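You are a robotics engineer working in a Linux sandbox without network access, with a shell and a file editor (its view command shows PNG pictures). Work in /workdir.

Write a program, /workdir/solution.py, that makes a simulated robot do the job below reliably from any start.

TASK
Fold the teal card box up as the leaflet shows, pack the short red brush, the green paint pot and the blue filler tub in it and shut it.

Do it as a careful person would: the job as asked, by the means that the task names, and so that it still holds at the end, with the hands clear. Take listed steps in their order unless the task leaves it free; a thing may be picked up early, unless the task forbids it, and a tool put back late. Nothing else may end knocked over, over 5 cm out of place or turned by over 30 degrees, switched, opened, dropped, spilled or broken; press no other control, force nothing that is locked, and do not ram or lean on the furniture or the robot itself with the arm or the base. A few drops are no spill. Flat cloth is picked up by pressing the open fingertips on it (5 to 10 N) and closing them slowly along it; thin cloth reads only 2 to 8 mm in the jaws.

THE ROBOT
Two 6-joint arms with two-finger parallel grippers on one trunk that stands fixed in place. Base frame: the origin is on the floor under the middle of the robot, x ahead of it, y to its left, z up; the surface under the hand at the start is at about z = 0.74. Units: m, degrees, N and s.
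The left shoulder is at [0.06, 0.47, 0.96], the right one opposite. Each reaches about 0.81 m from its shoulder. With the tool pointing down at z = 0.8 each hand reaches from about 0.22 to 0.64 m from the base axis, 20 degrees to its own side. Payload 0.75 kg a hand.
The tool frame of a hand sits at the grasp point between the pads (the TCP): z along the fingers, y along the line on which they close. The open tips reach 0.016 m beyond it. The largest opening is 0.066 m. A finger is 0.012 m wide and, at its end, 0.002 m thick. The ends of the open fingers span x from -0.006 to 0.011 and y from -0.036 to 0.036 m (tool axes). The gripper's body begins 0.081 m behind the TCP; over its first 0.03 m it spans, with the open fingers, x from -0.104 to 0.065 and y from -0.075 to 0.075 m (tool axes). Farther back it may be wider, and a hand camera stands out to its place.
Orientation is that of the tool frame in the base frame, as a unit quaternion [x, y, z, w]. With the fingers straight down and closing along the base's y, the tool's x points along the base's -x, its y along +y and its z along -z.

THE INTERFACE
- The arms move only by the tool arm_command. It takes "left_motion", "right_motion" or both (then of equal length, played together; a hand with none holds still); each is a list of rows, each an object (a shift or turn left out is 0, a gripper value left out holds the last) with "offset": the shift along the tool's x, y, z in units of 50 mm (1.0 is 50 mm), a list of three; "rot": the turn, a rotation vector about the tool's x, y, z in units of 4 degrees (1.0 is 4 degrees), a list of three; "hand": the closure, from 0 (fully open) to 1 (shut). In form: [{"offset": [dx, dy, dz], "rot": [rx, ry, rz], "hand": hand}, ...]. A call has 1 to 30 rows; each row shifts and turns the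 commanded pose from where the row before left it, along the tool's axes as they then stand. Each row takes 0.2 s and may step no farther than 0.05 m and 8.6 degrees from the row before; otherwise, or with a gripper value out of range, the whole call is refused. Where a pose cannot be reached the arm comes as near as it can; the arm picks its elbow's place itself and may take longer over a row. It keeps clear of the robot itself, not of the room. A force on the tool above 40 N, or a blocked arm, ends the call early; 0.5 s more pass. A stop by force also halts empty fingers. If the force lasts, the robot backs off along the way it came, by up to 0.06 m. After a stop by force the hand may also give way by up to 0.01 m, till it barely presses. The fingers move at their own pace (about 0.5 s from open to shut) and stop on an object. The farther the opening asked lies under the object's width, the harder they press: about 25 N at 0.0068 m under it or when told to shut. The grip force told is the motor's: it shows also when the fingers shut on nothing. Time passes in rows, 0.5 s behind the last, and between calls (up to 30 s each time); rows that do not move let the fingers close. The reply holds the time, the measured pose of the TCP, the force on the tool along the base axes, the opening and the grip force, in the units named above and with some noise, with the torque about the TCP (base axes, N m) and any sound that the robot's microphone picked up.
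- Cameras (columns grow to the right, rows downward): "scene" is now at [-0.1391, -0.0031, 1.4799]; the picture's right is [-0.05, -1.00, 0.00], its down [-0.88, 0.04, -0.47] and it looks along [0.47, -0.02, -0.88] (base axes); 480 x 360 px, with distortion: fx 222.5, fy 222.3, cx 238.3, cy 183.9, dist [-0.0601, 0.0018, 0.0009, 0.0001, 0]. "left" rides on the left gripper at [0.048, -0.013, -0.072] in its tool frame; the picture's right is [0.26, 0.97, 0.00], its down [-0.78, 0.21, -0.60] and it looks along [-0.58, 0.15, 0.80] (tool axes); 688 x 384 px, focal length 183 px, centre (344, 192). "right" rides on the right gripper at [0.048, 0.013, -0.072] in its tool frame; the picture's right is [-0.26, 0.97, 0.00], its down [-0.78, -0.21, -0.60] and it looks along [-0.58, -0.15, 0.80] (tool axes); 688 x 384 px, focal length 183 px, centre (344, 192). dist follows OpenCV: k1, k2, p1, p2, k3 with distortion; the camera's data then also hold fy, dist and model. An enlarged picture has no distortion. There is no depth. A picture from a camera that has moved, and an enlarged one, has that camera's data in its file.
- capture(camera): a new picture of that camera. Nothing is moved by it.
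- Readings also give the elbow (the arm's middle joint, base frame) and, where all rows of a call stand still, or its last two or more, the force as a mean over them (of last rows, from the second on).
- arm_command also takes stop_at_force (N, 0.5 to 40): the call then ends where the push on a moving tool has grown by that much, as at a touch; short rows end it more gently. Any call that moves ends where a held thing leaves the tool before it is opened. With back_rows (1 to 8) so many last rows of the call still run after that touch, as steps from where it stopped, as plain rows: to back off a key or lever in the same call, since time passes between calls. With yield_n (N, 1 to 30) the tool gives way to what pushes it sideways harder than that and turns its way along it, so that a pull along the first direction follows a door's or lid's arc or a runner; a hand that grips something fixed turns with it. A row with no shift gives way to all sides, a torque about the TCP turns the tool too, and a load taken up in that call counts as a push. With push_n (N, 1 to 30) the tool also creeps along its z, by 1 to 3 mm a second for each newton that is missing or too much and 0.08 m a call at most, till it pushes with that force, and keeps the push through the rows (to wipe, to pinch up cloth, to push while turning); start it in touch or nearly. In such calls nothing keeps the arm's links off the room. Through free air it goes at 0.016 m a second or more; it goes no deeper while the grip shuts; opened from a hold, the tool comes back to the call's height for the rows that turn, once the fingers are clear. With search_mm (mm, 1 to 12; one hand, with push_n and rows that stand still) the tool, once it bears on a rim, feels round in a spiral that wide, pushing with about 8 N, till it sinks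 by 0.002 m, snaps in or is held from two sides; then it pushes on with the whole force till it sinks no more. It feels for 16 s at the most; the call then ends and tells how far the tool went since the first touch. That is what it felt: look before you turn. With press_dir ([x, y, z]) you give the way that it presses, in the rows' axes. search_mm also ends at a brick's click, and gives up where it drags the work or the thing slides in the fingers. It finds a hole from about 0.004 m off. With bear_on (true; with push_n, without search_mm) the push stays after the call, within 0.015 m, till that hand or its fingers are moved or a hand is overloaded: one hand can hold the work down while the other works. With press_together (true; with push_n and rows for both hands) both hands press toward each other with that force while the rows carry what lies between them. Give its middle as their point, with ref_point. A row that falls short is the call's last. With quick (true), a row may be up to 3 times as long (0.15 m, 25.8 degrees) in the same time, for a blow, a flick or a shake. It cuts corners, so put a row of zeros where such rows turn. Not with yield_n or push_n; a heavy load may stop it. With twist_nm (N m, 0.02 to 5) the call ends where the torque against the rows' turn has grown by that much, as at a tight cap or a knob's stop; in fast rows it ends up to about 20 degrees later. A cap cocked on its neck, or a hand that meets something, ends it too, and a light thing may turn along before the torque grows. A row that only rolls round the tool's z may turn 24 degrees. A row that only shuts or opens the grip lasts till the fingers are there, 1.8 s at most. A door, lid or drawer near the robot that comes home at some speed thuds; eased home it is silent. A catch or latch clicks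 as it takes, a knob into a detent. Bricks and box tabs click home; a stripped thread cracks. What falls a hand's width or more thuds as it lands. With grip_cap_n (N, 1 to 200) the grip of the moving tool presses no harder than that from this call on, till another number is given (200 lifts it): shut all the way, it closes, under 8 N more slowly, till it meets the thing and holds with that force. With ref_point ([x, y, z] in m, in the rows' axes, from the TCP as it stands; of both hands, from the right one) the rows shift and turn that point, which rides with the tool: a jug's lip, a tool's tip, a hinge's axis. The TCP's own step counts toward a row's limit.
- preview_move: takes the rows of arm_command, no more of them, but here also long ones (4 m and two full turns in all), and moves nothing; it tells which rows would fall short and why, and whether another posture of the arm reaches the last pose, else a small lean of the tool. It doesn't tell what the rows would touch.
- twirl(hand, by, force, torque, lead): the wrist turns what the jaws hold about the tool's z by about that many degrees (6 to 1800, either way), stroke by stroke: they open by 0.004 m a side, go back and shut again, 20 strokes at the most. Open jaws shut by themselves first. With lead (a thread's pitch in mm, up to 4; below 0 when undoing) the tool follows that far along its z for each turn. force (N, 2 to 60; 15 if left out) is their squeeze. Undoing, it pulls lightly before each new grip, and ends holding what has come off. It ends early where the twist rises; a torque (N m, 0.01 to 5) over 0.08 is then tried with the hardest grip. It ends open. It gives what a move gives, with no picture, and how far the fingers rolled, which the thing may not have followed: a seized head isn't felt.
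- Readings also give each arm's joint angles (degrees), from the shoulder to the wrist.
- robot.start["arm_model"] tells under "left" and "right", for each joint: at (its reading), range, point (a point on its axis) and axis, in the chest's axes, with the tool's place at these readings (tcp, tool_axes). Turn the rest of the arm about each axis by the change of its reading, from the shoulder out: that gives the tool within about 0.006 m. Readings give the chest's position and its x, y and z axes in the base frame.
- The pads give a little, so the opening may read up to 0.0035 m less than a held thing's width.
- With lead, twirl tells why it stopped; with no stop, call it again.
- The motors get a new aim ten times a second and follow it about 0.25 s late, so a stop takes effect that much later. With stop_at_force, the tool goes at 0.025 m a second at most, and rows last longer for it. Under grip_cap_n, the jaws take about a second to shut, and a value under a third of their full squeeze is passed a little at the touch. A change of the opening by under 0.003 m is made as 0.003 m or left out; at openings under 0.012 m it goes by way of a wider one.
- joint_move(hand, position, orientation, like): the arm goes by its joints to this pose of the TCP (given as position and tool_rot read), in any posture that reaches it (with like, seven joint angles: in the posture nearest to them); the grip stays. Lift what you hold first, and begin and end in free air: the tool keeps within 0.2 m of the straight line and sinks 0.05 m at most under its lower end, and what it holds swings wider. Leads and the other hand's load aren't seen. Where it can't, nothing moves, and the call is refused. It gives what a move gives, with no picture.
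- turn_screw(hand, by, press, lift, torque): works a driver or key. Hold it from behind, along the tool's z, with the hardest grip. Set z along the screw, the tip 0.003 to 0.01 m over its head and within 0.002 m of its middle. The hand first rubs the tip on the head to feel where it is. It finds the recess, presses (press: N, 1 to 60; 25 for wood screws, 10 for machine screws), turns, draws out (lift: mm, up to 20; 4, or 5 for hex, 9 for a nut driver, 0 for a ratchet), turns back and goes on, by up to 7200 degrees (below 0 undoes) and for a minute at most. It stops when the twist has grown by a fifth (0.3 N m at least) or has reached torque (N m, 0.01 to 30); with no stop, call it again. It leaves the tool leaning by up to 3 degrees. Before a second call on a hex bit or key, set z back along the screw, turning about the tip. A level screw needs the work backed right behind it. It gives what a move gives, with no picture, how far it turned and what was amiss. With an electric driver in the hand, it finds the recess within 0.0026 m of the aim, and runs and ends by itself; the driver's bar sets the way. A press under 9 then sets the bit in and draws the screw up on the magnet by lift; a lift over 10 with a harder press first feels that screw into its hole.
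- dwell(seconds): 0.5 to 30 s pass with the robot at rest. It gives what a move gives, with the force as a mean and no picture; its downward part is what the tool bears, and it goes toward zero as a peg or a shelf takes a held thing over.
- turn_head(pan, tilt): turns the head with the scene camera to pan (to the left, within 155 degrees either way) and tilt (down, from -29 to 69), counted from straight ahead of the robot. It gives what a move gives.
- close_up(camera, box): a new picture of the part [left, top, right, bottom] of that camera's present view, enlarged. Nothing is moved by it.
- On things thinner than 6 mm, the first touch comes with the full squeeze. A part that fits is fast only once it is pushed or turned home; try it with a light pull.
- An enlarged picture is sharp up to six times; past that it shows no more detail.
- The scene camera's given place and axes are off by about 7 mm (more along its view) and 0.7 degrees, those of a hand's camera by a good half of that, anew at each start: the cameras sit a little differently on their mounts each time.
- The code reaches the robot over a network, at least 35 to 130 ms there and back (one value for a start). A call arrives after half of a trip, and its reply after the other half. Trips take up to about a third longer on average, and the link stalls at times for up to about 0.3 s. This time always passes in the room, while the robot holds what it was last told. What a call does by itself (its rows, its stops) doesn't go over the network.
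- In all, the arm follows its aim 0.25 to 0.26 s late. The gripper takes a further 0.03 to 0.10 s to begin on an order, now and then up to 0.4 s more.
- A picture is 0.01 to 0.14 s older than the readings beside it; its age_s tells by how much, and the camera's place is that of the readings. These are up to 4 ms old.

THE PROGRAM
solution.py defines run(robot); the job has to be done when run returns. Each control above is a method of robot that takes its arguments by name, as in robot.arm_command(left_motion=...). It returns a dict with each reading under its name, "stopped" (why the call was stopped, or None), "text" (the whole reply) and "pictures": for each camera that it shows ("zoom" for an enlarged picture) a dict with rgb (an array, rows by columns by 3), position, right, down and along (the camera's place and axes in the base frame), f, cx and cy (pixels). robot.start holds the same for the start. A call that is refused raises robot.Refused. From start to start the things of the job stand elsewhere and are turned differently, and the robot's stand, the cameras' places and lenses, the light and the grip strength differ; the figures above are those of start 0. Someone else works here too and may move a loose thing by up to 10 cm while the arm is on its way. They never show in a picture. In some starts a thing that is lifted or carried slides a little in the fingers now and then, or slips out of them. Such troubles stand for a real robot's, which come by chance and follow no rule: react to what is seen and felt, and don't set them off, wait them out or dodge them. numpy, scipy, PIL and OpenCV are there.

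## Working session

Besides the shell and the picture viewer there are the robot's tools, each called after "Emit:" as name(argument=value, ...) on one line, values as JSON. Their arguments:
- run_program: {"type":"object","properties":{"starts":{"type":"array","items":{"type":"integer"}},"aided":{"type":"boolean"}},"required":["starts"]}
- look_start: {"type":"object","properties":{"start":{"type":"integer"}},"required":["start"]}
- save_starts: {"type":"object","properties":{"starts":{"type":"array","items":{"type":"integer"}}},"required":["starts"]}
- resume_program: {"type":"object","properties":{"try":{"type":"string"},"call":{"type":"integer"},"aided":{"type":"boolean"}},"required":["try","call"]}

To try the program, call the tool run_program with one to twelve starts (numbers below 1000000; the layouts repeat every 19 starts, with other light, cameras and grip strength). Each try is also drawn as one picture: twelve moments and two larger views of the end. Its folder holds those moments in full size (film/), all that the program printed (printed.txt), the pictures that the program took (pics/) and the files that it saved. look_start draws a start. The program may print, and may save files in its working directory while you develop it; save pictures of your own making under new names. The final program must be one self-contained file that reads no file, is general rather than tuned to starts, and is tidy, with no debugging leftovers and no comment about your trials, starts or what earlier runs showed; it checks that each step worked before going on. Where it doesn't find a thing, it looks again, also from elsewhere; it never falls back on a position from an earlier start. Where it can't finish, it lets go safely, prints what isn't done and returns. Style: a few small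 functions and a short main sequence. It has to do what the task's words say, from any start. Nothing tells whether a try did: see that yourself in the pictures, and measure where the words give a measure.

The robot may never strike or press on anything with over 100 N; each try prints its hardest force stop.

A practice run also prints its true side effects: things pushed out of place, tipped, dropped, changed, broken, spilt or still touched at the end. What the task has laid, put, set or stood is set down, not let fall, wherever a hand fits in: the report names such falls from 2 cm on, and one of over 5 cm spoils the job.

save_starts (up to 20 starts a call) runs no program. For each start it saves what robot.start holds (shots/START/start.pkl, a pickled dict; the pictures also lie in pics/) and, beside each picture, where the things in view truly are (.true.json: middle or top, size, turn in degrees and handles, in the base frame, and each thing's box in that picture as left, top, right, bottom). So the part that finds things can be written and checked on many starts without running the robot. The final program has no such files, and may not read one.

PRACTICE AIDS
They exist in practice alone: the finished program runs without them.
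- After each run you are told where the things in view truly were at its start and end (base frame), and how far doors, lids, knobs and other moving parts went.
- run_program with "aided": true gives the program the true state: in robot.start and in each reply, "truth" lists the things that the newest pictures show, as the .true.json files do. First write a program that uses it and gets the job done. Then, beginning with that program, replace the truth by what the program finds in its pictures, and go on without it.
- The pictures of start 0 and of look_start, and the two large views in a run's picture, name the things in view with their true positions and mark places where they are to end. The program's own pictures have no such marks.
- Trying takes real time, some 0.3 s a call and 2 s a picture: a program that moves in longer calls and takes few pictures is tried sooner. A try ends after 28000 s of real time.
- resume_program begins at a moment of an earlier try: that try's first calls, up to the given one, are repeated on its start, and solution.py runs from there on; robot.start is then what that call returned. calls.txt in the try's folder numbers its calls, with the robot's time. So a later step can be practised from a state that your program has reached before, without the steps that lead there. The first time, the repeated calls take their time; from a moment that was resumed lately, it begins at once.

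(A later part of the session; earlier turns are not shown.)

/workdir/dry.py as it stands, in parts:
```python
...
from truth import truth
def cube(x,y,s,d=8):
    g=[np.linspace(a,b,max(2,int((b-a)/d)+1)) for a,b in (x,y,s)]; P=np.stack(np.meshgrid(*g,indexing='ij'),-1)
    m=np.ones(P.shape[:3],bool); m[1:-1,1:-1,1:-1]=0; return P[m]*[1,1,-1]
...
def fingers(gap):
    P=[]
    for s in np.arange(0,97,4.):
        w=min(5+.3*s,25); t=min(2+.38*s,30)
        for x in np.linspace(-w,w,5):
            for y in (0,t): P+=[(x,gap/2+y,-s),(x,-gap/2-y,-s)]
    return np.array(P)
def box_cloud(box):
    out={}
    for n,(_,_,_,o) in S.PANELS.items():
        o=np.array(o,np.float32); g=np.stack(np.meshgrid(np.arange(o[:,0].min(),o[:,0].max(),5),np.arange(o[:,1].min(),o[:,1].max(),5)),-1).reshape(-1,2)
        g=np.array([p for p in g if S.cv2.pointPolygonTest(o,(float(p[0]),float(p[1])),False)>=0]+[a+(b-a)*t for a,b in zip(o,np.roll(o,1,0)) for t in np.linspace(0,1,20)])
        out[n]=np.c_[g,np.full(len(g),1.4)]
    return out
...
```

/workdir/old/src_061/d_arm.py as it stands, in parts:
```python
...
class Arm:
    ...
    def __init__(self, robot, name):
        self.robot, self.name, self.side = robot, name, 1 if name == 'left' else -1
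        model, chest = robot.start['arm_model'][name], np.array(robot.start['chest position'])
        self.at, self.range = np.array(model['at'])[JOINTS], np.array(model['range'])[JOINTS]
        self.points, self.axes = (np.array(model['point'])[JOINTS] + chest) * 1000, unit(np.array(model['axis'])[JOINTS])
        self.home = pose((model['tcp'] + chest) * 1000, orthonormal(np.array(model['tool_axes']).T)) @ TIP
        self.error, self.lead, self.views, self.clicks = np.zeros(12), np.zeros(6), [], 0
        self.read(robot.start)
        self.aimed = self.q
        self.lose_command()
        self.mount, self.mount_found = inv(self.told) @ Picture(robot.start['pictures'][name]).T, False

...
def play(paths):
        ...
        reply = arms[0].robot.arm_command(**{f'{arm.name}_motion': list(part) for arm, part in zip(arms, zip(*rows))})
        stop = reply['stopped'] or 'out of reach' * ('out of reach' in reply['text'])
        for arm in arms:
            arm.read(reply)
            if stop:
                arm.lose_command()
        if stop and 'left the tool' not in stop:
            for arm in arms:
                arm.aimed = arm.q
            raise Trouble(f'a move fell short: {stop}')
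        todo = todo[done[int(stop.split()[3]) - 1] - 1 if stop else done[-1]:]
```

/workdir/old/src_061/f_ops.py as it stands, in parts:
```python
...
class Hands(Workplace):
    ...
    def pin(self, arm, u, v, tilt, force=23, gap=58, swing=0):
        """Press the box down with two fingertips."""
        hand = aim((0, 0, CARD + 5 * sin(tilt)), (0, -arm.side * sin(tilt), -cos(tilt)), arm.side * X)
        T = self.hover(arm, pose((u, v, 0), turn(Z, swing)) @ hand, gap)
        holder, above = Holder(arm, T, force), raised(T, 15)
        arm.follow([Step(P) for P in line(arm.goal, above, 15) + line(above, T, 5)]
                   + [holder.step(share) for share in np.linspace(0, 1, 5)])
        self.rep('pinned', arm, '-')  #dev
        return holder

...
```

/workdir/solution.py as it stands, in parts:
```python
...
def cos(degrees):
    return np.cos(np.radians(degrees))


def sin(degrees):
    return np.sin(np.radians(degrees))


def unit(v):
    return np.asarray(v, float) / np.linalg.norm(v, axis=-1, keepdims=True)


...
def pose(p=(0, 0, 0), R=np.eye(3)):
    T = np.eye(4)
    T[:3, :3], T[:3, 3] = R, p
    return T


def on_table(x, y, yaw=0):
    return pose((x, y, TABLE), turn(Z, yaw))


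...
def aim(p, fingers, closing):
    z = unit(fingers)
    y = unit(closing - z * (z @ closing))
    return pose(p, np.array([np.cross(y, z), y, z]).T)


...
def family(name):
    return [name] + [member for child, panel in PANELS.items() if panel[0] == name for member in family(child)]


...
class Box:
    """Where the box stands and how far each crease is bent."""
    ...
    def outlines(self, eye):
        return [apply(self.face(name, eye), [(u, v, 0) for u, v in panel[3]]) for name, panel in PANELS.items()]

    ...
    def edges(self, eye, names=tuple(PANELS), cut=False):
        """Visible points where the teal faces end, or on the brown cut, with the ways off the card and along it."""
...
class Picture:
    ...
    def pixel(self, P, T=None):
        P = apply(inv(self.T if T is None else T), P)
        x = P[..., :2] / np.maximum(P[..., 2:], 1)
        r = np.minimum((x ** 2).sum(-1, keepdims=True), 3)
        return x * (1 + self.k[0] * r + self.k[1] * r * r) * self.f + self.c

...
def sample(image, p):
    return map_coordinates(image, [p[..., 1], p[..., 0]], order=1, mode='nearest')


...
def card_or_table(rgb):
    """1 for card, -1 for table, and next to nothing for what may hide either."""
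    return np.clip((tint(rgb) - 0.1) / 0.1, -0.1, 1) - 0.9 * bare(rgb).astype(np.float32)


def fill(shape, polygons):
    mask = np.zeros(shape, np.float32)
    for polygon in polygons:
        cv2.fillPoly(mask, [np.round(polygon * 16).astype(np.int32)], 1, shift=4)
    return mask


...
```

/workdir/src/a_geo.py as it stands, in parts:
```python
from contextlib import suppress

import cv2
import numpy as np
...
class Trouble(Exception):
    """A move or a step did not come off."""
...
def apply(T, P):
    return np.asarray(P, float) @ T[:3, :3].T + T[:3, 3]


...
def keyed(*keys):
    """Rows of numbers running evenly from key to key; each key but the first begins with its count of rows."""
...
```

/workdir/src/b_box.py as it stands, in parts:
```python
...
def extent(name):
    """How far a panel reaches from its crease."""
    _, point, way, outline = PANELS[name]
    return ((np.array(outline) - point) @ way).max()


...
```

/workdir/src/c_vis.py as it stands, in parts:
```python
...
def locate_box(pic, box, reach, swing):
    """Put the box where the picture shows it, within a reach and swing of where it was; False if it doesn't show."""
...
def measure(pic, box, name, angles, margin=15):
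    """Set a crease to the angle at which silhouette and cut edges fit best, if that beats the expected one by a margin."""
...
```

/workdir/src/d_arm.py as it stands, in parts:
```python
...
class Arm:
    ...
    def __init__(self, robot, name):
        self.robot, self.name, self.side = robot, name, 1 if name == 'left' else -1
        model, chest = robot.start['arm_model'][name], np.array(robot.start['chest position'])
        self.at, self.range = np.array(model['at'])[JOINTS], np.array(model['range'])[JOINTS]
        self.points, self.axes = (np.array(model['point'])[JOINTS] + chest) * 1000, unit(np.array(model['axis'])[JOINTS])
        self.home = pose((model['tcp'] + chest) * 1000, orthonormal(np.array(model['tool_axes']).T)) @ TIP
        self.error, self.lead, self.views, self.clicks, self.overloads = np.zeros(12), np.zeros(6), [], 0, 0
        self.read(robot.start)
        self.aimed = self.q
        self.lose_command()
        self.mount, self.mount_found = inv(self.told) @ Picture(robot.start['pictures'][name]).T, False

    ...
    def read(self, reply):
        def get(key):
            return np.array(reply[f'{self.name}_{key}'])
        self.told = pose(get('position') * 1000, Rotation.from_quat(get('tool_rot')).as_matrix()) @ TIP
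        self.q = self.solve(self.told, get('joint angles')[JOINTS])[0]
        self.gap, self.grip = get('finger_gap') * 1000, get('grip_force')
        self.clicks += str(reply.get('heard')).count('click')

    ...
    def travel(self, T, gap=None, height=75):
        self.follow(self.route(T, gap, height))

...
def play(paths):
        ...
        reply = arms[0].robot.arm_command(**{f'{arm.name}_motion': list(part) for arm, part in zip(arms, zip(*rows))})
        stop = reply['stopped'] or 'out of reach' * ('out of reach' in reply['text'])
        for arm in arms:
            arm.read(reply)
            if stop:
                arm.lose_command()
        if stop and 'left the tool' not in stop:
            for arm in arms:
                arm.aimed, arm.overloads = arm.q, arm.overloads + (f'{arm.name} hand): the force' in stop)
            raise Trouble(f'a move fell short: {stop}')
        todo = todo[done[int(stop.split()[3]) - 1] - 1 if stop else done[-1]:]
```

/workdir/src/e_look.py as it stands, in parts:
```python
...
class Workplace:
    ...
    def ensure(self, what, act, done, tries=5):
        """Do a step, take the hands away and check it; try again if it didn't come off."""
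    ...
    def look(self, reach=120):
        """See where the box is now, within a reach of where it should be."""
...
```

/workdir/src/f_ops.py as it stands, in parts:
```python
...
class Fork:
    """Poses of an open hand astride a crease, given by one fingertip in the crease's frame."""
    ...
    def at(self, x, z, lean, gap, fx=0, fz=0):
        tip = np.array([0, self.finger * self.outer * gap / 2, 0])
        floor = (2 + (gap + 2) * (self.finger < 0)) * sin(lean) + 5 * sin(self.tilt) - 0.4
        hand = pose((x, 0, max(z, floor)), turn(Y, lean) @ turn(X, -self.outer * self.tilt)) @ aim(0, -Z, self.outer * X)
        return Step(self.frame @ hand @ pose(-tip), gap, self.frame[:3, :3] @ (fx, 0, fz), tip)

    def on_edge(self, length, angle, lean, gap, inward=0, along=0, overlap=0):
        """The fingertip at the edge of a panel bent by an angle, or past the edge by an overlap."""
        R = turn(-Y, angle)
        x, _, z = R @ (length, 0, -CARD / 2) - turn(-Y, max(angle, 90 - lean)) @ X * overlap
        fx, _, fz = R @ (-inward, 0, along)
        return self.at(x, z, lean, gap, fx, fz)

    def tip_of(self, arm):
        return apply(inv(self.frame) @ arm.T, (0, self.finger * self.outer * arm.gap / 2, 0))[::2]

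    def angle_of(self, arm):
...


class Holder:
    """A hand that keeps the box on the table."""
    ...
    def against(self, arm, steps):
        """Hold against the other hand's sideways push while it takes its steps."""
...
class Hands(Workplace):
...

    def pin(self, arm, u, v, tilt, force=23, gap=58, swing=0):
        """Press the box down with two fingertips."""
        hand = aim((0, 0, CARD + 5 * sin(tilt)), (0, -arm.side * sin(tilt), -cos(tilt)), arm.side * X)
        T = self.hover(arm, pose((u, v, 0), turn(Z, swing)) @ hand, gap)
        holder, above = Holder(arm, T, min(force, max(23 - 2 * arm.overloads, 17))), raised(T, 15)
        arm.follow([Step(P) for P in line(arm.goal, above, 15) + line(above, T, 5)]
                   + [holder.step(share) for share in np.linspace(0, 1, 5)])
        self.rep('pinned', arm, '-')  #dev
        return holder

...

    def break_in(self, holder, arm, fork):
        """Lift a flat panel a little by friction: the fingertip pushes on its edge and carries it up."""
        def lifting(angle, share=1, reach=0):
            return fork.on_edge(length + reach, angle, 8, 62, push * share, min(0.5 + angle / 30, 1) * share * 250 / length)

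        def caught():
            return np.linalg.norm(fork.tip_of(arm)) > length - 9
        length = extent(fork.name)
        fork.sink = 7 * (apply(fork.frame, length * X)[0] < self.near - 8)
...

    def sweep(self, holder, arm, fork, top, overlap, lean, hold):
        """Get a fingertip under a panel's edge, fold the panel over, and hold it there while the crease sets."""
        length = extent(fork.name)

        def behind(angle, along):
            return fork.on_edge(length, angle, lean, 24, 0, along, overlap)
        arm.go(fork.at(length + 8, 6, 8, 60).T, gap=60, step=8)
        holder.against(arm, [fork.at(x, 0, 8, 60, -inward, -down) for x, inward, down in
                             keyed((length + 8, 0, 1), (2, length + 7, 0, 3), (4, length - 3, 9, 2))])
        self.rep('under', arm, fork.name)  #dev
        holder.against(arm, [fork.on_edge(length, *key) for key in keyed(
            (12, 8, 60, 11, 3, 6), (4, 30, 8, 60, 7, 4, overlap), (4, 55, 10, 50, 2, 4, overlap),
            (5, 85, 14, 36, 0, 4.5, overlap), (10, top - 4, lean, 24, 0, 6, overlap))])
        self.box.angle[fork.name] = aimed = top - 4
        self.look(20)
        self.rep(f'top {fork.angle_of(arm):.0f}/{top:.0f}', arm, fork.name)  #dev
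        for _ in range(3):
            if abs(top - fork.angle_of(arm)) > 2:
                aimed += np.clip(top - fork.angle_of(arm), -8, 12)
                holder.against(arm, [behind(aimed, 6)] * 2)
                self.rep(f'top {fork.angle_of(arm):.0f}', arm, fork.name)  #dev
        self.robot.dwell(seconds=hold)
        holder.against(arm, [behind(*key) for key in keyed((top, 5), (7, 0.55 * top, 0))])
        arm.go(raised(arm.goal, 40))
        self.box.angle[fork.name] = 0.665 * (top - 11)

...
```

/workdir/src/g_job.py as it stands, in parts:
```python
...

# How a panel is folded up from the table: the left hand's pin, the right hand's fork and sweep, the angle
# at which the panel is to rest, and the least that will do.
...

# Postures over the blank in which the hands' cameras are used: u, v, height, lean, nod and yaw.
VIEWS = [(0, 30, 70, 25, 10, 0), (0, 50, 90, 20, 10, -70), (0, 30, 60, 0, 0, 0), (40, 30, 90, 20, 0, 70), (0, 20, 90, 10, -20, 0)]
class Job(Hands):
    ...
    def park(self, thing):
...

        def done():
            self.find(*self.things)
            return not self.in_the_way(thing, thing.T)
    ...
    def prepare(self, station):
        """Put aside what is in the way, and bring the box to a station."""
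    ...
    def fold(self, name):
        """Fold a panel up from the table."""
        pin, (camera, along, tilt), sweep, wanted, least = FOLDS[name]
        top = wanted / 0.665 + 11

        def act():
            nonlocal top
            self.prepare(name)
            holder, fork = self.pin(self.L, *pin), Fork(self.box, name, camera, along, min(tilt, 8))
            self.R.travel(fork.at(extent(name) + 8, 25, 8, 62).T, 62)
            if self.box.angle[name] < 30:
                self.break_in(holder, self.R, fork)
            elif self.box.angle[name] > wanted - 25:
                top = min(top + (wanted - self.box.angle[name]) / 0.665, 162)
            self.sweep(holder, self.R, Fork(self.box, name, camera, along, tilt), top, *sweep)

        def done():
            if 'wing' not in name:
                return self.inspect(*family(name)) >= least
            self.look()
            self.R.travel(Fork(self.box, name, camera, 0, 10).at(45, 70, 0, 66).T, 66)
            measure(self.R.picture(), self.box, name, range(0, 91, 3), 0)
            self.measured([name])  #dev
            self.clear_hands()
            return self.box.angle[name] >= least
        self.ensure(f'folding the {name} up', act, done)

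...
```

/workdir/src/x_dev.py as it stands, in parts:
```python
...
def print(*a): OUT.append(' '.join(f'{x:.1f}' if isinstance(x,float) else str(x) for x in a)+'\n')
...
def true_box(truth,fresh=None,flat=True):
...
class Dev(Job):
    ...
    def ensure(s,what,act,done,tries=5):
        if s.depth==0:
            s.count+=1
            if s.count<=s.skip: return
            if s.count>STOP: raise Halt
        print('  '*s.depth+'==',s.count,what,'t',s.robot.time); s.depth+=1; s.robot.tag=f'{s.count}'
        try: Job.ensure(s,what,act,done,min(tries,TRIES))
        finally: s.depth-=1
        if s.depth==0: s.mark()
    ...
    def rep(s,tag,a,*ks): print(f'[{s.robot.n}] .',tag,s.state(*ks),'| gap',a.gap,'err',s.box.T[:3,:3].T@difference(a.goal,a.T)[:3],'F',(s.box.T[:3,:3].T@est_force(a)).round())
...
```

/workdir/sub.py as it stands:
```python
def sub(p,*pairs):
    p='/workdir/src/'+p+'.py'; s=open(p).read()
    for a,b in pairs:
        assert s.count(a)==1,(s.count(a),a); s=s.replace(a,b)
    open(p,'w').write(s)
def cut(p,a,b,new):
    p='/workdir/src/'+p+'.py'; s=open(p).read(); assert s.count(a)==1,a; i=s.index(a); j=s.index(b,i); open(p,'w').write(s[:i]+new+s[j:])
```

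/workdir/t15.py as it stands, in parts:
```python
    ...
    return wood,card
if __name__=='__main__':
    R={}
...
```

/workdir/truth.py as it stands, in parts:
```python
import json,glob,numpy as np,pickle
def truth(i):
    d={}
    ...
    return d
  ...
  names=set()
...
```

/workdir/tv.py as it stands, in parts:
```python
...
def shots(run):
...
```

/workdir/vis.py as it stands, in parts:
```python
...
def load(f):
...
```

```bash
cd /workdir && awk "/== 3 /,/== 4 /" runs/061_start85/out.txt | grep -v -e TEXT | cut -c1-170 | head -24; cat > t16.py <<'E'
import pickle,glob,numpy as np,re
np.set_printoptions(precision=0,suppress=True,linewidth=200)
for d in sorted(glob.glob('runs/06[12]*')):
    st,log=pickle.load(open(d+'/log.pkl','rb')); L={n:r for n,f,k,r in log}; stage=0; row={}
    for l in open(d+'/out.txt'):
        m=re.match(r'== (\d+)',l)
        if m: stage=int(m[1])
        m=re.match(r'\[(\d+)\] \. (pinned|touch|up|held|under)',l)
        if m and stage in(3,4,9,10,11): row.setdefault(stage,{}).setdefault(m[2],[]).append(np.linalg.norm(L[int(m[1])]['left_contact_force']))
    print(d[5:],' | '.join(f"{s}: "+' '.join(f"{max(v.get(k,[0])):.0f}" for k in('pinned','touch','up','held','under')) for s,v in row.items()))
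E
python3 t16.py
```

```text
== 3 folding the far side up t 166.2
[103] . pinned box [321.1 -67.1  -0. ] [ 0.2 -0.1 -5.9]  | gap 57.6 err [-0.8 -2.9  1.2] F [ -1.   2. -18.]
[106] . touch box [321.1 -67.1   0.1] [ 0.1 -0.1 -5.9] fS=0 | gap 64.7 err [-3.   1.  -0.1] F [-21.  -7.   4.]
[107] . up 17 [41.1 11.5] box [320.2 -67.3  -0.1] [ 0.2  0.1 -6.4] fS=15 | gap 64.7 err [-3.1 -0.2 -2.1] F [-20.  -5.   2.]
STOPPED 108 stopped in row 6 (left hand): the force on the tool passed its limit at 40 N (the readings are from after the stop); the commanded pose is now the measured on
folding the far side up: a move fell short: stopped in row 6 (left hand): the force on the tool passed its limit at 40 N (the readings are from after the stop); the comma
[113] measured fS=1(0) fF=-3(0) fB=-5(0) at [327.9 -70. ] -6.3
[118] . pinned box [326.3 -67.2   0.1] [ 0.   0.  -6.1]  | gap 57.9 err [-1.7 -2.7  1.4] F [ -2.   4. -18.]
[121] . touch box [326.3 -67.2   0.1] [ 0.   0.  -6.1] fS=0 | gap 64.7 err [-2.8  0.6  0.1] F [-18.  -4.  -1.]
[122] . up 18 [42.1 12.1] box [326.3 -67.2   0.1] [ 0.   0.  -6.2] fS=16 | gap 64.7 err [-2.1  0.6 -1.4] F [-19.  -3.  -3.]
STOPPED 123 stopped in row 6 (left hand): the force on the tool passed its limit at 40 N (the readings are from after the stop); the commanded pose is now the measured on
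folding the far side up: a move fell short: stopped in row 6 (left hand): the force on the tool passed its limit at 40 N (the readings are from after the stop); the comma
[128] measured fS=0(2) fF=-1(0) fB=-5(0) at [333.4 -70.3] -6.0
[133] . pinned box [331.4 -67.1  -0. ] [ 0.1  0.1 -5.8]  | gap 57.9 err [-2.6 -2.7  1.3] F [ -1.   2. -21.]
[136] . touch box [331.4 -67.1  -0. ] [ 0.1  0.1 -5.8] fS=2 | gap 64.5 err [-3.1  0.6  0. ] F [-18.  -4.  -0.]
[137] . up 19 [41.1 12.6] box [331.3 -67.2   0.1] [ 0.1  0.  -5.9] fS=18 | gap 64.7 err [-3.1  0.2 -0.9] F [-19.  -3.  -1.]
[138] . held 29 [38.4 19.8] box [331.1 -67.2  -0. ] [ 0.1  0.1 -6. ] fS=28 | gap 64.5 err [-3.3 -0.2  0.4] F [-20.  -5.  -1.]
[140] . off box [331.1 -67.3   0.1] [ 0.1  0.  -6. ] fS=10 | gap 62.0 err [ 0.4 -1.1 -0.2] F [0. 1. 2.]
[142] . under box [331.1 -67.3   0.1] [ 0.1  0.  -6. ] fS=10 | gap 60.5 err [-0.4  0.3  0. ] F [-10.  -2.  -3.]
[144] . top 136/143 box [331.1 -67.4   0. ] [ 0.1  0.1 -6.1] fS=138 | gap 24.0 err [0.1 0.7 2.5] F [-4. -0. -1.]
[145] . top 141 box [331.1 -67.4  -0. ] [ 0.1  0.1 -6.1] fS=142 | gap 23.5 err [1.5 0.5 3.7] F [-4.  0. -7.]
[146] . top 141 box [331.1 -67.4  -0.1] [ 0.1  0.2 -6. ] fS=143 | gap 23.5 err [2.3 0.5 4.7] F [ -3.   2. -10.]
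[147] . top 143 box [331.1 -67.4   0. ] [ 0.1  0.1 -6.1] fS=145 | gap 23.3 err [2.4 0.6 5.1] F [ -3.   1. -10.]
[153] measured fS=89(88) fF=-17(-15) fB=-16(-15) at [332.2 -70.6] -6.2
061_start64 3: 27 37 31 31 31 | 4: 29 38 35 33 32 | 9: 27 29 30 28 29 | 10: 30 30 31 37 32 | 11: 30 34 36 35 28
061_start65 3: 25 29 30 29 27 | 4: 27 30 31 30 28 | 9: 26 29 28 29 26 | 10: 24 30 30 29 28 | 11: 26 32 30 34 26
061_start67 3: 26 30 30 30 24 | 4: 24 31 35 28 27 | 9: 22 31 32 27 26 | 10: 25 28 28 27 28 | 11: 25 24 28 27 25
061_start68 3: 24 26 29 28 23 | 4: 26 31 36 29 31 | 9: 26 28 28 28 27 | 10: 25 26 28 29 27 | 11: 28 26 26 26 25
061_start69 3: 22 26 25 27 24 | 4: 26 30 30 29 28 | 9: 26 27 28 27 27 | 10: 27 28 30 28 32 | 11: 25 29 33 30 26
061_start76 3: 26 28 29 30 27 | 4: 28 33 33 34 29 | 9: 27 29 33 30 24 | 10: 28 29 37 28 29 | 11: 25 26 29 33 26
061_start79 
061_start80 3: 22 27 30 29 28 | 4: 27 34 34 30 27 | 9: 26 30 33 31 30 | 10: 25 33 31 28 28 | 11: 25 28 27 28 31
061_start81 3: 23 26 27 27 24 | 4: 26 37 30 34 27 | 9: 28 31 30 30 25 | 10: 27 37 37 32 29 | 11: 25 29 26 27 24
061_start85 3: 26 29 30 30 26 | 4: 25 32 32 32 27 | 9: 27 30 29 29 27 | 10: 28 31 33 32 28 | 11: 27 26 26 27 26
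062_start62 3: 26 30 28 28 25 | 4: 27 37 37 29 26 | 9: 27 31 30 27 26 | 10: 26 32 32 31 27 | 11: 26 24 26 30 27
062_start79 3: 27 27 27 29 24
062_start81 3: 25 33 32 25 26 | 4: 25 32 30 28 31 | 9: 25 31 33 33 0
062_start82 3: 27 27 29 31 26 | 4: 26 35 31 30 29 | 9: 27 28 28 27 27 | 10: 28 31 32 31 28 | 11: 25 30 27 28 28
062_start89 3: 25 24 26 26 25 | 4: 26 36 33 31 28 | 9: 27 29 28 26 0
062_start90 
062_start91 3: 25 28 26 29 28 | 4: 28 32 31 30 28 | 9: 27 27 30 28 31 | 10: 27 31 31 29 29 | 11: 30 35 31 30 30
062_start92 3: 25 27 27 26 27 | 4: 25 30 30 32 32 | 9: 26 26 27 25 23 | 10: 28 32 30 29 29 | 11: 26 27 29 29 27
062_start93 3: 24 28 28 28 27 | 4: 26 32 33 32 28 | 9: 25 30 33 27 24 | 10: 28 33 31 32 27 | 11: 28 31 26 28 25
062_start94 3: 28 31 30 30 28 | 4: 27 30 34 30 27 | 9: 25 29 33 29 29 | 10: 26 30 30 31 28 | 11: 26 25 30 28 29
```

```bash
cd /workdir && cat > e.py <<'E'
from sub import *
cut('f_ops','    def break_in(','    def sweep(','''    def break_in(self, holder, arm, fork, push):
        """Lift a flat panel a little by friction: the fingertip pushes on its edge and carries it up."""
        def lifting(angle, share=1, reach=0):
            return fork.on_edge(length + reach, angle, 8, 62, push * share, min(0.5 + angle / 30, 1) * share * 250 / length)

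        def caught():
            return np.linalg.norm(fork.tip_of(arm)) > length - 9
        length, top = extent(fork.name), 20
        fork.sink = 7 * (apply(fork.frame, length * X)[0] < self.near - 8)
        holder.against(arm, [fork.at(length + x, z, 8, 62, -inward, -down) for x, z, inward, down in keyed(
            (8, 22, 0, 0), (5, 8, 4, 0, 0), (1, 8, 0, 0, 1), (2, 8, 0, 0, 6), (5, 0, 0, 7, 6), (4, 0, 0, push, 4))])
        self.rep('touch', arm, fork.name)  #dev
        holder.against(arm, [lifting(angle) for angle in range(2, 22, 3)])
        self.rep(f'up {fork.angle_of(arm):.0f} {fork.tip_of(arm)}', arm, fork.name)  #dev
        for wanted, most in (23, 12), (20, 6):
            if caught():
                start, top = top, top + np.clip(wanted - np.degrees((fork.tip_of(arm)[1] - 0.7) / length), 0, most)
                holder.against(arm, [lifting(*key) for key in keyed((start,), (4, top), (3, top))])
                self.rep(f'more {top:.0f} {fork.tip_of(arm)}', arm, fork.name)  #dev
        self.rep(f'held {fork.angle_of(arm):.0f} {fork.tip_of(arm)}', arm, fork.name)  #dev
        lifted = caught()
        holder.against(arm, [lifting(top, *key) for key in keyed((0.5, 0), (2, 0, 2), (2, 0, 14))])
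        if not lifted:
            raise Trouble('the fingertip has slipped off the edge')
        self.box.angle[fork.name] = 8
        self.look(20)
        self.rep('off', arm, fork.name)  #dev

''')
sub('f_ops',('Holder(arm, T, min(force, max(23 - 2 * arm.overloads, 17)))','Holder(arm, T, force)'),
('''        self.rep('under', arm, fork.name)  #dev
        holder.against(arm, [fork.on_edge(length, *key) for key in keyed(
''','''        self.rep('under', arm, fork.name)  #dev
        self.box.angle[fork.name] = 50
        holder.against(arm, [fork.on_edge(length, *key) for key in keyed(
'''),('force=23,','force=22.5,'))
sub('d_arm',('self.error, self.lead, self.views, self.clicks, self.overloads = np.zeros(12), np.zeros(6), [], 0, 0','self.error, self.lead, self.views, self.clicks = np.zeros(12), np.zeros(6), [], 0'),
("arm.aimed, arm.overloads = arm.q, arm.overloads + (f'{arm.name} hand): the force' in stop)","arm.aimed = arm.q"))
cut('g_job','# How a panel is folded','# Postures over','''# How a panel is folded up from the table: the left hand's pin, the side of the right hand's camera, that hand's
# place and tilt for lifting and for folding, the sweep, the angle at which it is to rest, and the least that will do.
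FOLDS = {'far side': ((-15, -5, 33), -Y, (-27, 8), (-60, 16), (12, 20, 10), 88, 82),
         'near side': ((25, 55, 33), -Y, (-33, 8), (0, 8), (12, 20, 10), 88, 82),
         'far wing': ((0, -198, 31), -Y, (-10, 8), (-50, 16), (10, 14, 4), 62, 45),
         'near wing': ((10, -196, 31), -Y, (8, 8), (50, 8), (10, 14, 4), 62, 45),
         'flap': ((13, -178, 30), -X, (0, 0), (0, 0), (10, 20, 10), 86, 72)}

''')
cut('g_job','        pin, (camera, along, tilt), sweep','        def done():','''        pin, camera, lifting, folding, sweep, wanted, least = FOLDS[name]
        top, pushes = wanted / 0.665 + 11, cycle((16, 17, 18.5))

        def act():
            nonlocal top
            self.prepare(name)
            holder, bent = self.pin(self.L, *pin), self.box.angle[name]
            fork = Fork(self.box, name, camera, *(lifting if bent < 8 else folding))
            self.R.travel(fork.at(extent(name) + 8, 25, 8, 62).T, 62)
            if bent < 8:
                self.break_in(holder, self.R, fork, next(pushes))
            elif bent > wanted - 25:
                top = min(top + (wanted - bent) / 0.665, 162)
            self.sweep(holder, self.R, Fork(self.box, name, camera, *folding), top, *sweep)

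''')
sub('g_job',("self.ensure(f'folding the {name} up', act, done)","self.ensure(f'folding the {name} up', act, done, 9)"))
sub('a_geo',('from contextlib import suppress\n','from contextlib import suppress\nfrom itertools import cycle\n'))
sub('x_dev',('min(tries,TRIES)','min(tries,TRIES+2*(tries>5))'))
E
python3 e.py && ./mk 99 && (for s in 5 13 0; do ./dry.py $s > /tmp/d$s.txt & done; wait; cat /tmp/d5.txt /tmp/d13.txt /tmp/d0.txt | cut -c1-200)
cat > t17.py <<'E'
exec(open('tv.py').read())
import re
cases=[]
for d in sorted(glob.glob('runs/05[5-9]*')+glob.glob('runs/06*')):
    run=d[5:]
    try: txt=open(d+'/out.txt').read()
    except: continue
    ms={int(m[1]):(m[2],float(m[3]),float(m[4]),float(m[5])) for m in re.finditer(r'\[(\d+)\] measured (fS|nS)=.* at \[ *(-?[\d.]+) +(-?[\d.]+) *\] (-?[\d.]+)',txt)}
    if not ms: continue
    ck=sorted(glob.glob(d+'/ck_*.pkl'))
    if not ck: continue
    corr=pickle.load(open(ck[0],'rb'))['job']['correction'] if len(ck)==1 else pickle.load(open(max(ck,key=lambda f:int(f.split('_')[-1][:-4])),'rb'))['job']['correction']
    for n,f,cam,tag,data,T in shots(run):
        if n in ms and T[0]:
            cases.append((run,n,ms[n],data,corr,true_box(*T).angle))
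pickle.dump(cases,open('sides.pkl','wb')); print(len(cases),[(c[0][4:],c[2][0],round(c[5]['far side' if c[2][0]=='fS' else 'near side'])) for c in cases])
E
python3 t17.py
```

```text
##### 5
== 4 folding the near side up t 230.2
  !! right go:592/sweep:996 platform=18 q [ 63.  34. 101.  -8.  35. -16.]
  !! left sweep:997 platform=17 q [ 45.  53.  70.  39.  41. -77.]
== 9 folding the far wing up t 529.1
  !! right travel:605 hands=11 q [ 38.  42.  80.  13.  60. -59.]
  !! left break_in:974 hands=6 q [ 60.  56.  62.  25.  36. -47.]
  !! left break_in:979 hands=4 q [ 60.  56.  62.  25.  36. -47.]
  !! left break_in:983 hands=4 q [ 60.  56.  62.  25.  36. -47.]
 time 970
##### 13
  !! left carry:1224/carry:87 platform=17 q [ 54.  19. 134. -32.  22.  83.]
  !! left carry:1227/carry:87 platform=17 q [ 54.   8. 133. -22.  32.  72.]
== 4 folding the near side up t 219.9
  !! left haul:920/fetch:942/bring:1270/prepare:1312 body-box=7far front ear q [ 51.  55.  67.  35.  38. -65.]
  !! right go:592/sweep:996 platform=18 q [ 63.  34. 101.  -8.  35. -16.]
  !! left sweep:997 platform=17 q [ 45.  53.  70.  39.  41. -77.]
== 9 folding the far wing up t 514.8
  !! right travel:605 hands=11 q [ 38.  42.  80.  13.  60. -59.]
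  !! left break_in:974 hands=6 q [ 60.  56.  62.  25.  36. -47.]
  !! left break_in:979 hands=4 q [ 60.  56.  62.  25.  36. -47.]
  !! left break_in:983 hands=4 q [ 60.  56.  62.  25.  36. -47.]
 time 956
##### 0
== 4 folding the near side up t 181.2
  !! right go:592/sweep:996 platform=18 q [ 63.  34. 101.  -8.  35. -16.]
  !! left sweep:997 platform=17 q [ 45.  53.  70.  39.  41. -76.]
== 9 folding the far wing up t 476.1
  !! right travel:605 hands=11 q [ 38.  42.  80.  13.  60. -59.]
  !! left break_in:974 hands=6 q [ 60.  56.  62.  25.  36. -47.]
  !! left break_in:979 hands=4 q [ 60.  56.  62.  25.  36. -47.]
  !! left break_in:983 hands=4 q [ 60.  56.  62.  25.  36. -47.]
 time 918
68 [('start1', 'nS', 90), ('start17', 'fS', 90), ('start17', 'nS', 91), ('start3', 'fS', 90), ('start3', 'nS', 87), ('start9', 'fS', 89), ('start9', 'nS', 11), ('start9', 'nS', 89), ('start17', 'fS', 89), ('start17', 'nS', 89), ('start3', 'fS', 91), ('start3', 'nS', 86), ('start60', 'fS', 94), ('start60', 'nS', 86), ('start62', 'fS', 95), ('start62', 'nS', 0), ('start62', 'nS', 84), ('start75', 'fS', 87), ('start75', 'nS', 91), ('start77', 'fS', 6), ('start77', 'fS', 88), ('start77', 'nS', 87), ('start78', 'fS', 89), ('start78', 'nS', 87), ('start64', 'fS', 88), ('start64', 'nS', 12), ('start64', 'nS', 43), ('start64', 'nS', 87), ('start65', 'fS', 89), ('start65', 'nS', 86), ('start67', 'fS', 90), ('start67', 'nS', 91), ('start68', 'fS', 89), ('start68', 'nS', 89), ('start69', 'fS', 86), ('start69', 'nS', 87), ('start76', 'fS', 88), ('start76', 'nS', 7), ('start76', 'nS', 89), ('start80', 'fS', 87), ('start80', 'nS', 90), ('start81', 'fS', 93), ('start81', 'nS', 90), ('start85', 'fS', 0), ('start85', 'fS', 2), ('start85', 'fS', 88), ('start85', 'nS', 88), ('start62', 'fS', 94), ('start62',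 'nS', 87), ('start79', 'fS', 88), ('start79', 'fS', 83), ('start79', 'fS', 83), ('start81', 'fS', 91), ('start81', 'nS', 86), ('start82', 'fS', 88), ('start82', 'nS', 87), ('start89', 'fS', 93), ('start89', 'nS', 11), ('start89', 'nS', 42), ('start89', 'nS', 87), ('start91', 'fS', 89), ('start91', 'nS', 86), ('start92', 'fS', 86), ('start92', 'nS', 89), ('start93', 'fS', 90), ('start93', 'nS', 90), ('start94', 'fS', 94), ('start94', 'nS', 88)]
```

```bash
cd /workdir && cat > t18.py <<'E'
import numpy as np,sys
from scipy.spatial import cKDTree
import solution as S
src=open('dry.py').read(); exec(src[src.index('def cube'):src.index('def box_cloud')])
def parts(side,gap): return {'fing':fingers(gap),'link':cube((-25,25),(-75,75),(97,125),4),'cam':cube((15,63),(-25-13*side,25-13*side),(72,115),4),'rear':cube((-107,0),(-25,25),(122,170),4),'arm':cube((-30,30),(-35,35),(125,240),4)}
def clear(name,pin,cam,al,tilt,fly,ang):
    box=S.Box(S.on_table(0,0)); u,v,t=pin
    L=box.T@S.pose((u,v,0))@S.aim((0,0,2.8+5*S.sin(t)),(0,-S.sin(t),-S.cos(t)),S.X)
    R=S.Fork(box,name,cam,al,tilt).on_edge(S.extent(name)-fly,ang,8,62).T
    return min((cKDTree(S.apply(L,P)).query(S.apply(R,Q))[0].min().round(),a,b) for a,P in parts(1,58).items() for b,Q in parts(-1,62).items())
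def show(name,pin,cam,al,tilt): print(name,pin,al,tilt,*[f"{fly}/{ang}: {c[0]:.0f} {c[1]}-{c[2]} |" for fly,ang in((0,0),(4,28),(45,0),(45,28)) for c in [clear(name,pin,cam,al,tilt,fly,ang)]])
Y,X=S.Y,S.X
for al,t in (-50,8),(-10,8),(-10,16),(-20,8),(-20,16),(-10,22),(-10,0): show('far wing',(0,-198,31),-Y,al,t)
show('far wing',(-8,-198,31),-Y,-12,14); show('far wing',(0,-198,36),-Y,-12,14)
for al,t in (50,8),(8,8),(8,16),(18,8): show('near wing',(10,-196,31),-Y,al,t)
for al,t in (-60,8),(-27,8),(-27,16): show('far side',(-15,-5,33),-Y,al,t)
for al,t in (0,8),(-33,8),(-33,16): show('near side',(25,55,33),-Y,al,t)
show('flap',(13,-178,30),-X,0,0)
E
python3 t18.py
cat > t19.py <<'E'
exec(open('tv.py').read())
cases=pickle.load(open('sides.pkl','rb'))
def score(pic,box,name,angles,couple):
    eye, evidence = pic.T[:3, 3], card_or_table(pic.rgb)
    lines = np.clip(cv2.morphologyEx(pic.tint, cv2.MORPH_BLACKHAT, np.ones((7, 7))) / 0.15 - 0.25, -0.25, 1)
    scale = (pic.f[0] / np.linalg.norm(box.T[:3, 3] - eye)) ** 2; out=[]
    for box.angle[name] in angles:
        for e in family(name)[1:]: box.angle[e]=min(0,-3.2*(box.angle[name]-83))*couple
        P, off, _ = box.edges(eye, family(name), cut=True)
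        facing = np.clip((unit(eye - P) * off).sum(1), 0, 1)
        out.append(((evidence * fill(evidence.shape, [pic.pixel(P) for P in box.outlines(eye)])).sum() / scale,16 * facing @ sample(lines, pic.pixel(P))))
    return np.array(out)
if __name__=='__main__':
  for run,n,(k,x,y,yaw),data,corr,ang in cases:
    if k!='fS': continue
    name='far side'; pic=Picture(data,corr); box=Box(on_table(x,y,yaw)); box.angle.update(ang); row=[]
    A=np.arange(0,103,3)
    for c in 0,1:
        s=score(pic,box,name,A,c); t=s.sum(1); hi=A>70; lo=A<15
        row.append(f"best {A[t.argmax()]:3d} up-flat {t[hi].max()-t[lo].max():6.0f} (sil {s[hi,0].max()-s[lo,0].max():5.0f})")
    print(run,n,'x',round(x),'true',round(ang[name]),round(ang['far front ear']),*row)
E
python3 t19.py
```

```text
far wing (0, -198, 31) -50 8 0/0: 28 link-rear | 4/28: 30 rear-link | 45/0: 12 rear-rear | 45/28: 14 rear-rear |
far wing (0, -198, 31) -10 8 0/0: 15 rear-link | 4/28: 3 rear-link | 45/0: 2 arm-rear | 45/28: 3 arm-rear |
far wing (0, -198, 31) -10 16 0/0: 23 rear-link | 4/28: 11 rear-link | 45/0: 10 arm-rear | 45/28: 11 arm-rear |
far wing (0, -198, 31) -20 8 0/0: 18 link-rear | 4/28: 7 rear-link | 45/0: 2 arm-rear | 45/28: 4 arm-rear |
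far wing (0, -198, 31) -20 16 0/0: 28 rear-link | 4/28: 19 rear-link | 45/0: 12 rear-rear | 45/28: 14 rear-rear |
far wing (0, -198, 31) -10 22 0/0: 26 fing-fing | 4/28: 23 fing-fing | 45/0: 13 rear-rear | 45/28: 14 rear-rear |
far wing (0, -198, 31) -10 0 0/0: 7 link-rear | 4/28: 2 rear-link | 45/0: 1 arm-rear | 45/28: 2 arm-rear |
far wing (-8, -198, 31) -12 14 0/0: 25 rear-link | 4/28: 12 rear-link | 45/0: 13 arm-rear | 45/28: 14 arm-rear |
far wing (0, -198, 36) -12 14 0/0: 28 fing-fing | 4/28: 21 rear-link | 45/0: 12 rear-rear | 45/28: 14 rear-rear |
near wing (10, -196, 31) 50 8 0/0: 33 link-rear | 4/28: 33 rear-link | 45/0: 22 rear-rear | 45/28: 23 rear-rear |
near wing (10, -196, 31) 8 8 0/0: 21 rear-link | 4/28: 10 rear-link | 45/0: 12 arm-rear | 45/28: 12 link-rear |
near wing (10, -196, 31) 8 16 0/0: 28 fing-fing | 4/28: 14 rear-link | 45/0: 17 arm-rear | 45/28: 17 fing-fing |
near wing (10, -196, 31) 18 8 0/0: 24 link-rear | 4/28: 12 rear-link | 45/0: 12 arm-rear | 45/28: 13 link-rear |
far side (-15, -5, 33) -60 8 0/0: 43 link-rear | 4/28: 36 rear-link | 45/0: 23 link-rear | 45/28: 23 link-rear |
far side (-15, -5, 33) -27 8 0/0: 26 fing-fing | 4/28: 26 rear-link | 45/0: 15 fing-fing | 45/28: 15 fing-fing |
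far side (-15, -5, 33) -27 16 0/0: 35 fing-fing | 4/28: 28 rear-link | 45/0: 15 fing-fing | 45/28: 16 fing-fing |
near side (25, 55, 33) 0 8 0/0: 51 link-rear | 4/28: 44 rear-link | 45/0: 24 link-rear | 45/28: 24 link-rear |
near side (25, 55, 33) -33 8 0/0: 32 fing-fing | 4/28: 31 fing-fing | 45/0: 15 rear-link | 45/28: 15 rear-link |
near side (25, 55, 33) -33 16 0/0: 40 fing-fing | 4/28: 37 fing-fing | 45/0: 20 fing-fing | 45/28: 20 fing-fing |
flap (13, -178, 30) 0 0 0/0: 42 rear-link | 4/28: 29 rear-link | 45/0: 16 rear-link | 45/28: 17 rear-link |
058_start17 107 x 322 true 90 -25 best  87 up-flat    696 (sil   931) best  93 up-flat   1683 (sil  1936)
058_start3 117 x 388 true 90 -25 best  87 up-flat    124 (sil   347) best  90 up-flat   1025 (sil  1262)
058_start9 131 x 324 true 89 -20 best  87 up-flat    456 (sil   745) best  90 up-flat   1645 (sil  1937)
059_start17 107 x 320 true 89 -22 best  90 up-flat    638 (sil   899) best  90 up-flat   1533 (sil  1789)
059_start3 123 x 389 true 91 -28 best  90 up-flat     86 (sil   304) best  93 up-flat   1212 (sil  1438)
060_start60 133 x 386 true 94 -38 best  93 up-flat    629 (sil   873) best  96 up-flat   2255 (sil  2489)
060_start62 152 x 324 true 95 -43 best  96 up-flat   1604 (sil  1841) best  96 up-flat   3000 (sil  3228)
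060_start75 106 x 335 true 87 -13 best  87 up-flat    686 (sil  1037) best  87 up-flat   1145 (sil  1493)
060_start77 111 x 344 true 6 0 best   0 up-flat   -249 (sil   -52) best   0 up-flat   -249 (sil   -52)
060_start77 136 x 339 true 88 -16 best  87 up-flat    434 (sil   713) best  90 up-flat    891 (sil  1174)
060_start78 131 x 323 true 89 -20 best  87 up-flat    579 (sil   848) best  90 up-flat   1481 (sil  1746)
061_start64 122 x 329 true 88 -14 best  87 up-flat    647 (sil  1002) best  87 up-flat   1136 (sil  1489)
061_start65 129 x 333 true 89 -19 best  84 up-flat    482 (sil   786) best  90 up-flat   1399 (sil  1710)
061_start67 124 x 329 true 90 -22 best  87 up-flat    650 (sil   911) best  90 up-flat   1690 (sil  1949)
061_start68 115 x 324 true 89 -20 best  87 up-flat    599 (sil   887) best  90 up-flat   1551 (sil  1834)
061_start69 132 x 316 true 86 -11 best  87 up-flat    505 (sil   890) best  87 up-flat    947 (sil  1326)
061_start76 107 x 320 true 88 -14 best  84 up-flat    573 (sil   901) best  87 up-flat   1122 (sil  1451)
061_start80 105 x 320 true 87 -14 best  84 up-flat    531 (sil   823) best  87 up-flat    964 (sil  1262)
061_start81 145 x 318 true 93 -36 best  93 up-flat   1082 (sil  1350) best  96 up-flat   2669 (sil  2941)
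061_start85 113 x 328 true 0 0 best   0 up-flat   -432 (sil  -210) best   0 up-flat   -432 (sil  -210)
061_start85 128 x 333 true 2 0 best   0 up-flat   -465 (sil  -241) best   0 up-flat   -465 (sil  -241)
061_start85 153 x 332 true 88 -15 best  87 up-flat    437 (sil   792) best  87 up-flat   1010 (sil  1365)
062_start62 127 x 318 true 94 -38 best  96 up-flat   1532 (sil  1796) best  96 up-flat   3057 (sil  3310)
062_start79 129 x 385 true 88 -17 best   0 up-flat    -73 (sil   231) best  90 up-flat    547 (sil   854)
062_start79 160 x 394 true 83 -16 best   0 up-flat   -490 (sil  -182) best   0 up-flat   -233 (sil    95)
062_start79 173 x 399 true 83 -16 best   0 up-flat   -460 (sil  -135) best   0 up-flat     -9 (sil   339)
062_start81 254 x 318 true 91 -28 best  90 up-flat    747 (sil  1033) best  93 up-flat   2203 (sil  2494)
062_start82 132 x 334 true 88 -16 best  87 up-flat    746 (sil  1040) best  90 up-flat   1357 (sil  1652)
062_start89 130 x 315 true 93 -36 best  93 up-flat   1088 (sil  1353) best  96 up-flat   2581 (sil  2851)
062_start91 127 x 323 true 89 -21 best  87 up-flat    517 (sil   770) best  90 up-flat   1437 (sil  1693)
062_start92 127 x 325 true 86 -12 best  87 up-flat    630 (sil  1035) best  87 up-flat   1099 (sil  1500)
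062_start93 112 x 319 true 90 -23 best  90 up-flat    679 (sil   957) best  90 up-flat   1751 (sil  2028)
062_start94 108 x 328 true 94 -37 best  93 up-flat   1257 (sil  1494) best  96 up-flat   2672 (sil  2910)
```

```bash
cd /workdir && python3 - <<'E'
s=open('t18.py').read(); s=s[:s.index('for al,t in (-50')]
s+='''
for p,al,t in ((0,-198,36),-14,8),((0,-198,36),-14,11),((-4,-198,36),-14,10),((0,-198,39),-14,8),((-4,-202,37),-14,10): show('far wing',p,-Y,al,t)
for p,al,t in ((10,-196,35),10,8),((10,-200,35),12,8): show('near wing',p,-Y,al,t)
'''
exec(s)
E
cat > t20.py <<'E'
exec(open('tv.py').read())
cases=pickle.load(open('sides.pkl','rb')); E=[]
for run,n,(k,x,y,yaw),data,corr,ang in cases:
    name='far side' if k=='fS' else 'near side'; pic=Picture(data,corr); box=Box(on_table(x,y,yaw)); box.angle.update(ang); names=family(name)
    box.angle.update({name:88,**dict.fromkeys(names[1:],-18)})
    locate_box(pic,box,120,30)
    for m in names: measure(pic, box, m, np.arange(-51 if 'ear' in m.split() else 0, box.angle[m] + 40, 3))
    locate_box(pic, box, 12, 3)
    for m in names: measure(pic, box, m, box.angle[m] + np.arange(-6, 7), 0)
    e=box.angle[name]-ang[name]; E.append(e)
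    if abs(e)>3: print(run,n,k,x,[(round(box.angle[m]),round(ang[m])) for m in names])
print(np.percentile(E,[0,5,50,95,100]))
E
python3 t20.py
```

```text
far wing (0, -198, 36) -14 8 0/0: 23 link-rear | 4/28: 13 rear-link | 45/0: 4 arm-rear | 45/28: 5 arm-rear |
far wing (0, -198, 36) -14 11 0/0: 28 fing-fing | 4/28: 17 rear-link | 45/0: 12 arm-rear | 45/28: 12 arm-rear |
far wing (-4, -198, 36) -14 10 0/0: 28 link-rear | 4/28: 16 rear-link | 45/0: 11 arm-rear | 45/28: 12 arm-rear |
far wing (0, -198, 39) -14 8 0/0: 26 link-rear | 4/28: 19 rear-link | 45/0: 11 arm-rear | 45/28: 11 arm-rear |
far wing (-4, -202, 37) -14 10 0/0: 26 fing-fing | 4/28: 15 rear-link | 45/0: 10 arm-rear | 45/28: 11 arm-rear |
near wing (10, -196, 35) 10 8 0/0: 26 link-rear | 4/28: 13 rear-link | 45/0: 12 arm-rear | 45/28: 14 arm-rear |
near wing (10, -200, 35) 12 8 0/0: 25 fing-fing | 4/28: 13 rear-link | 45/0: 12 arm-rear | 45/28: 14 arm-rear |
058_start9 131 fS 324.5 [(92, 89), (-24, -20), (-24, -20)]
[-2.6 -2.1  0.1  1.7  3.1]
```

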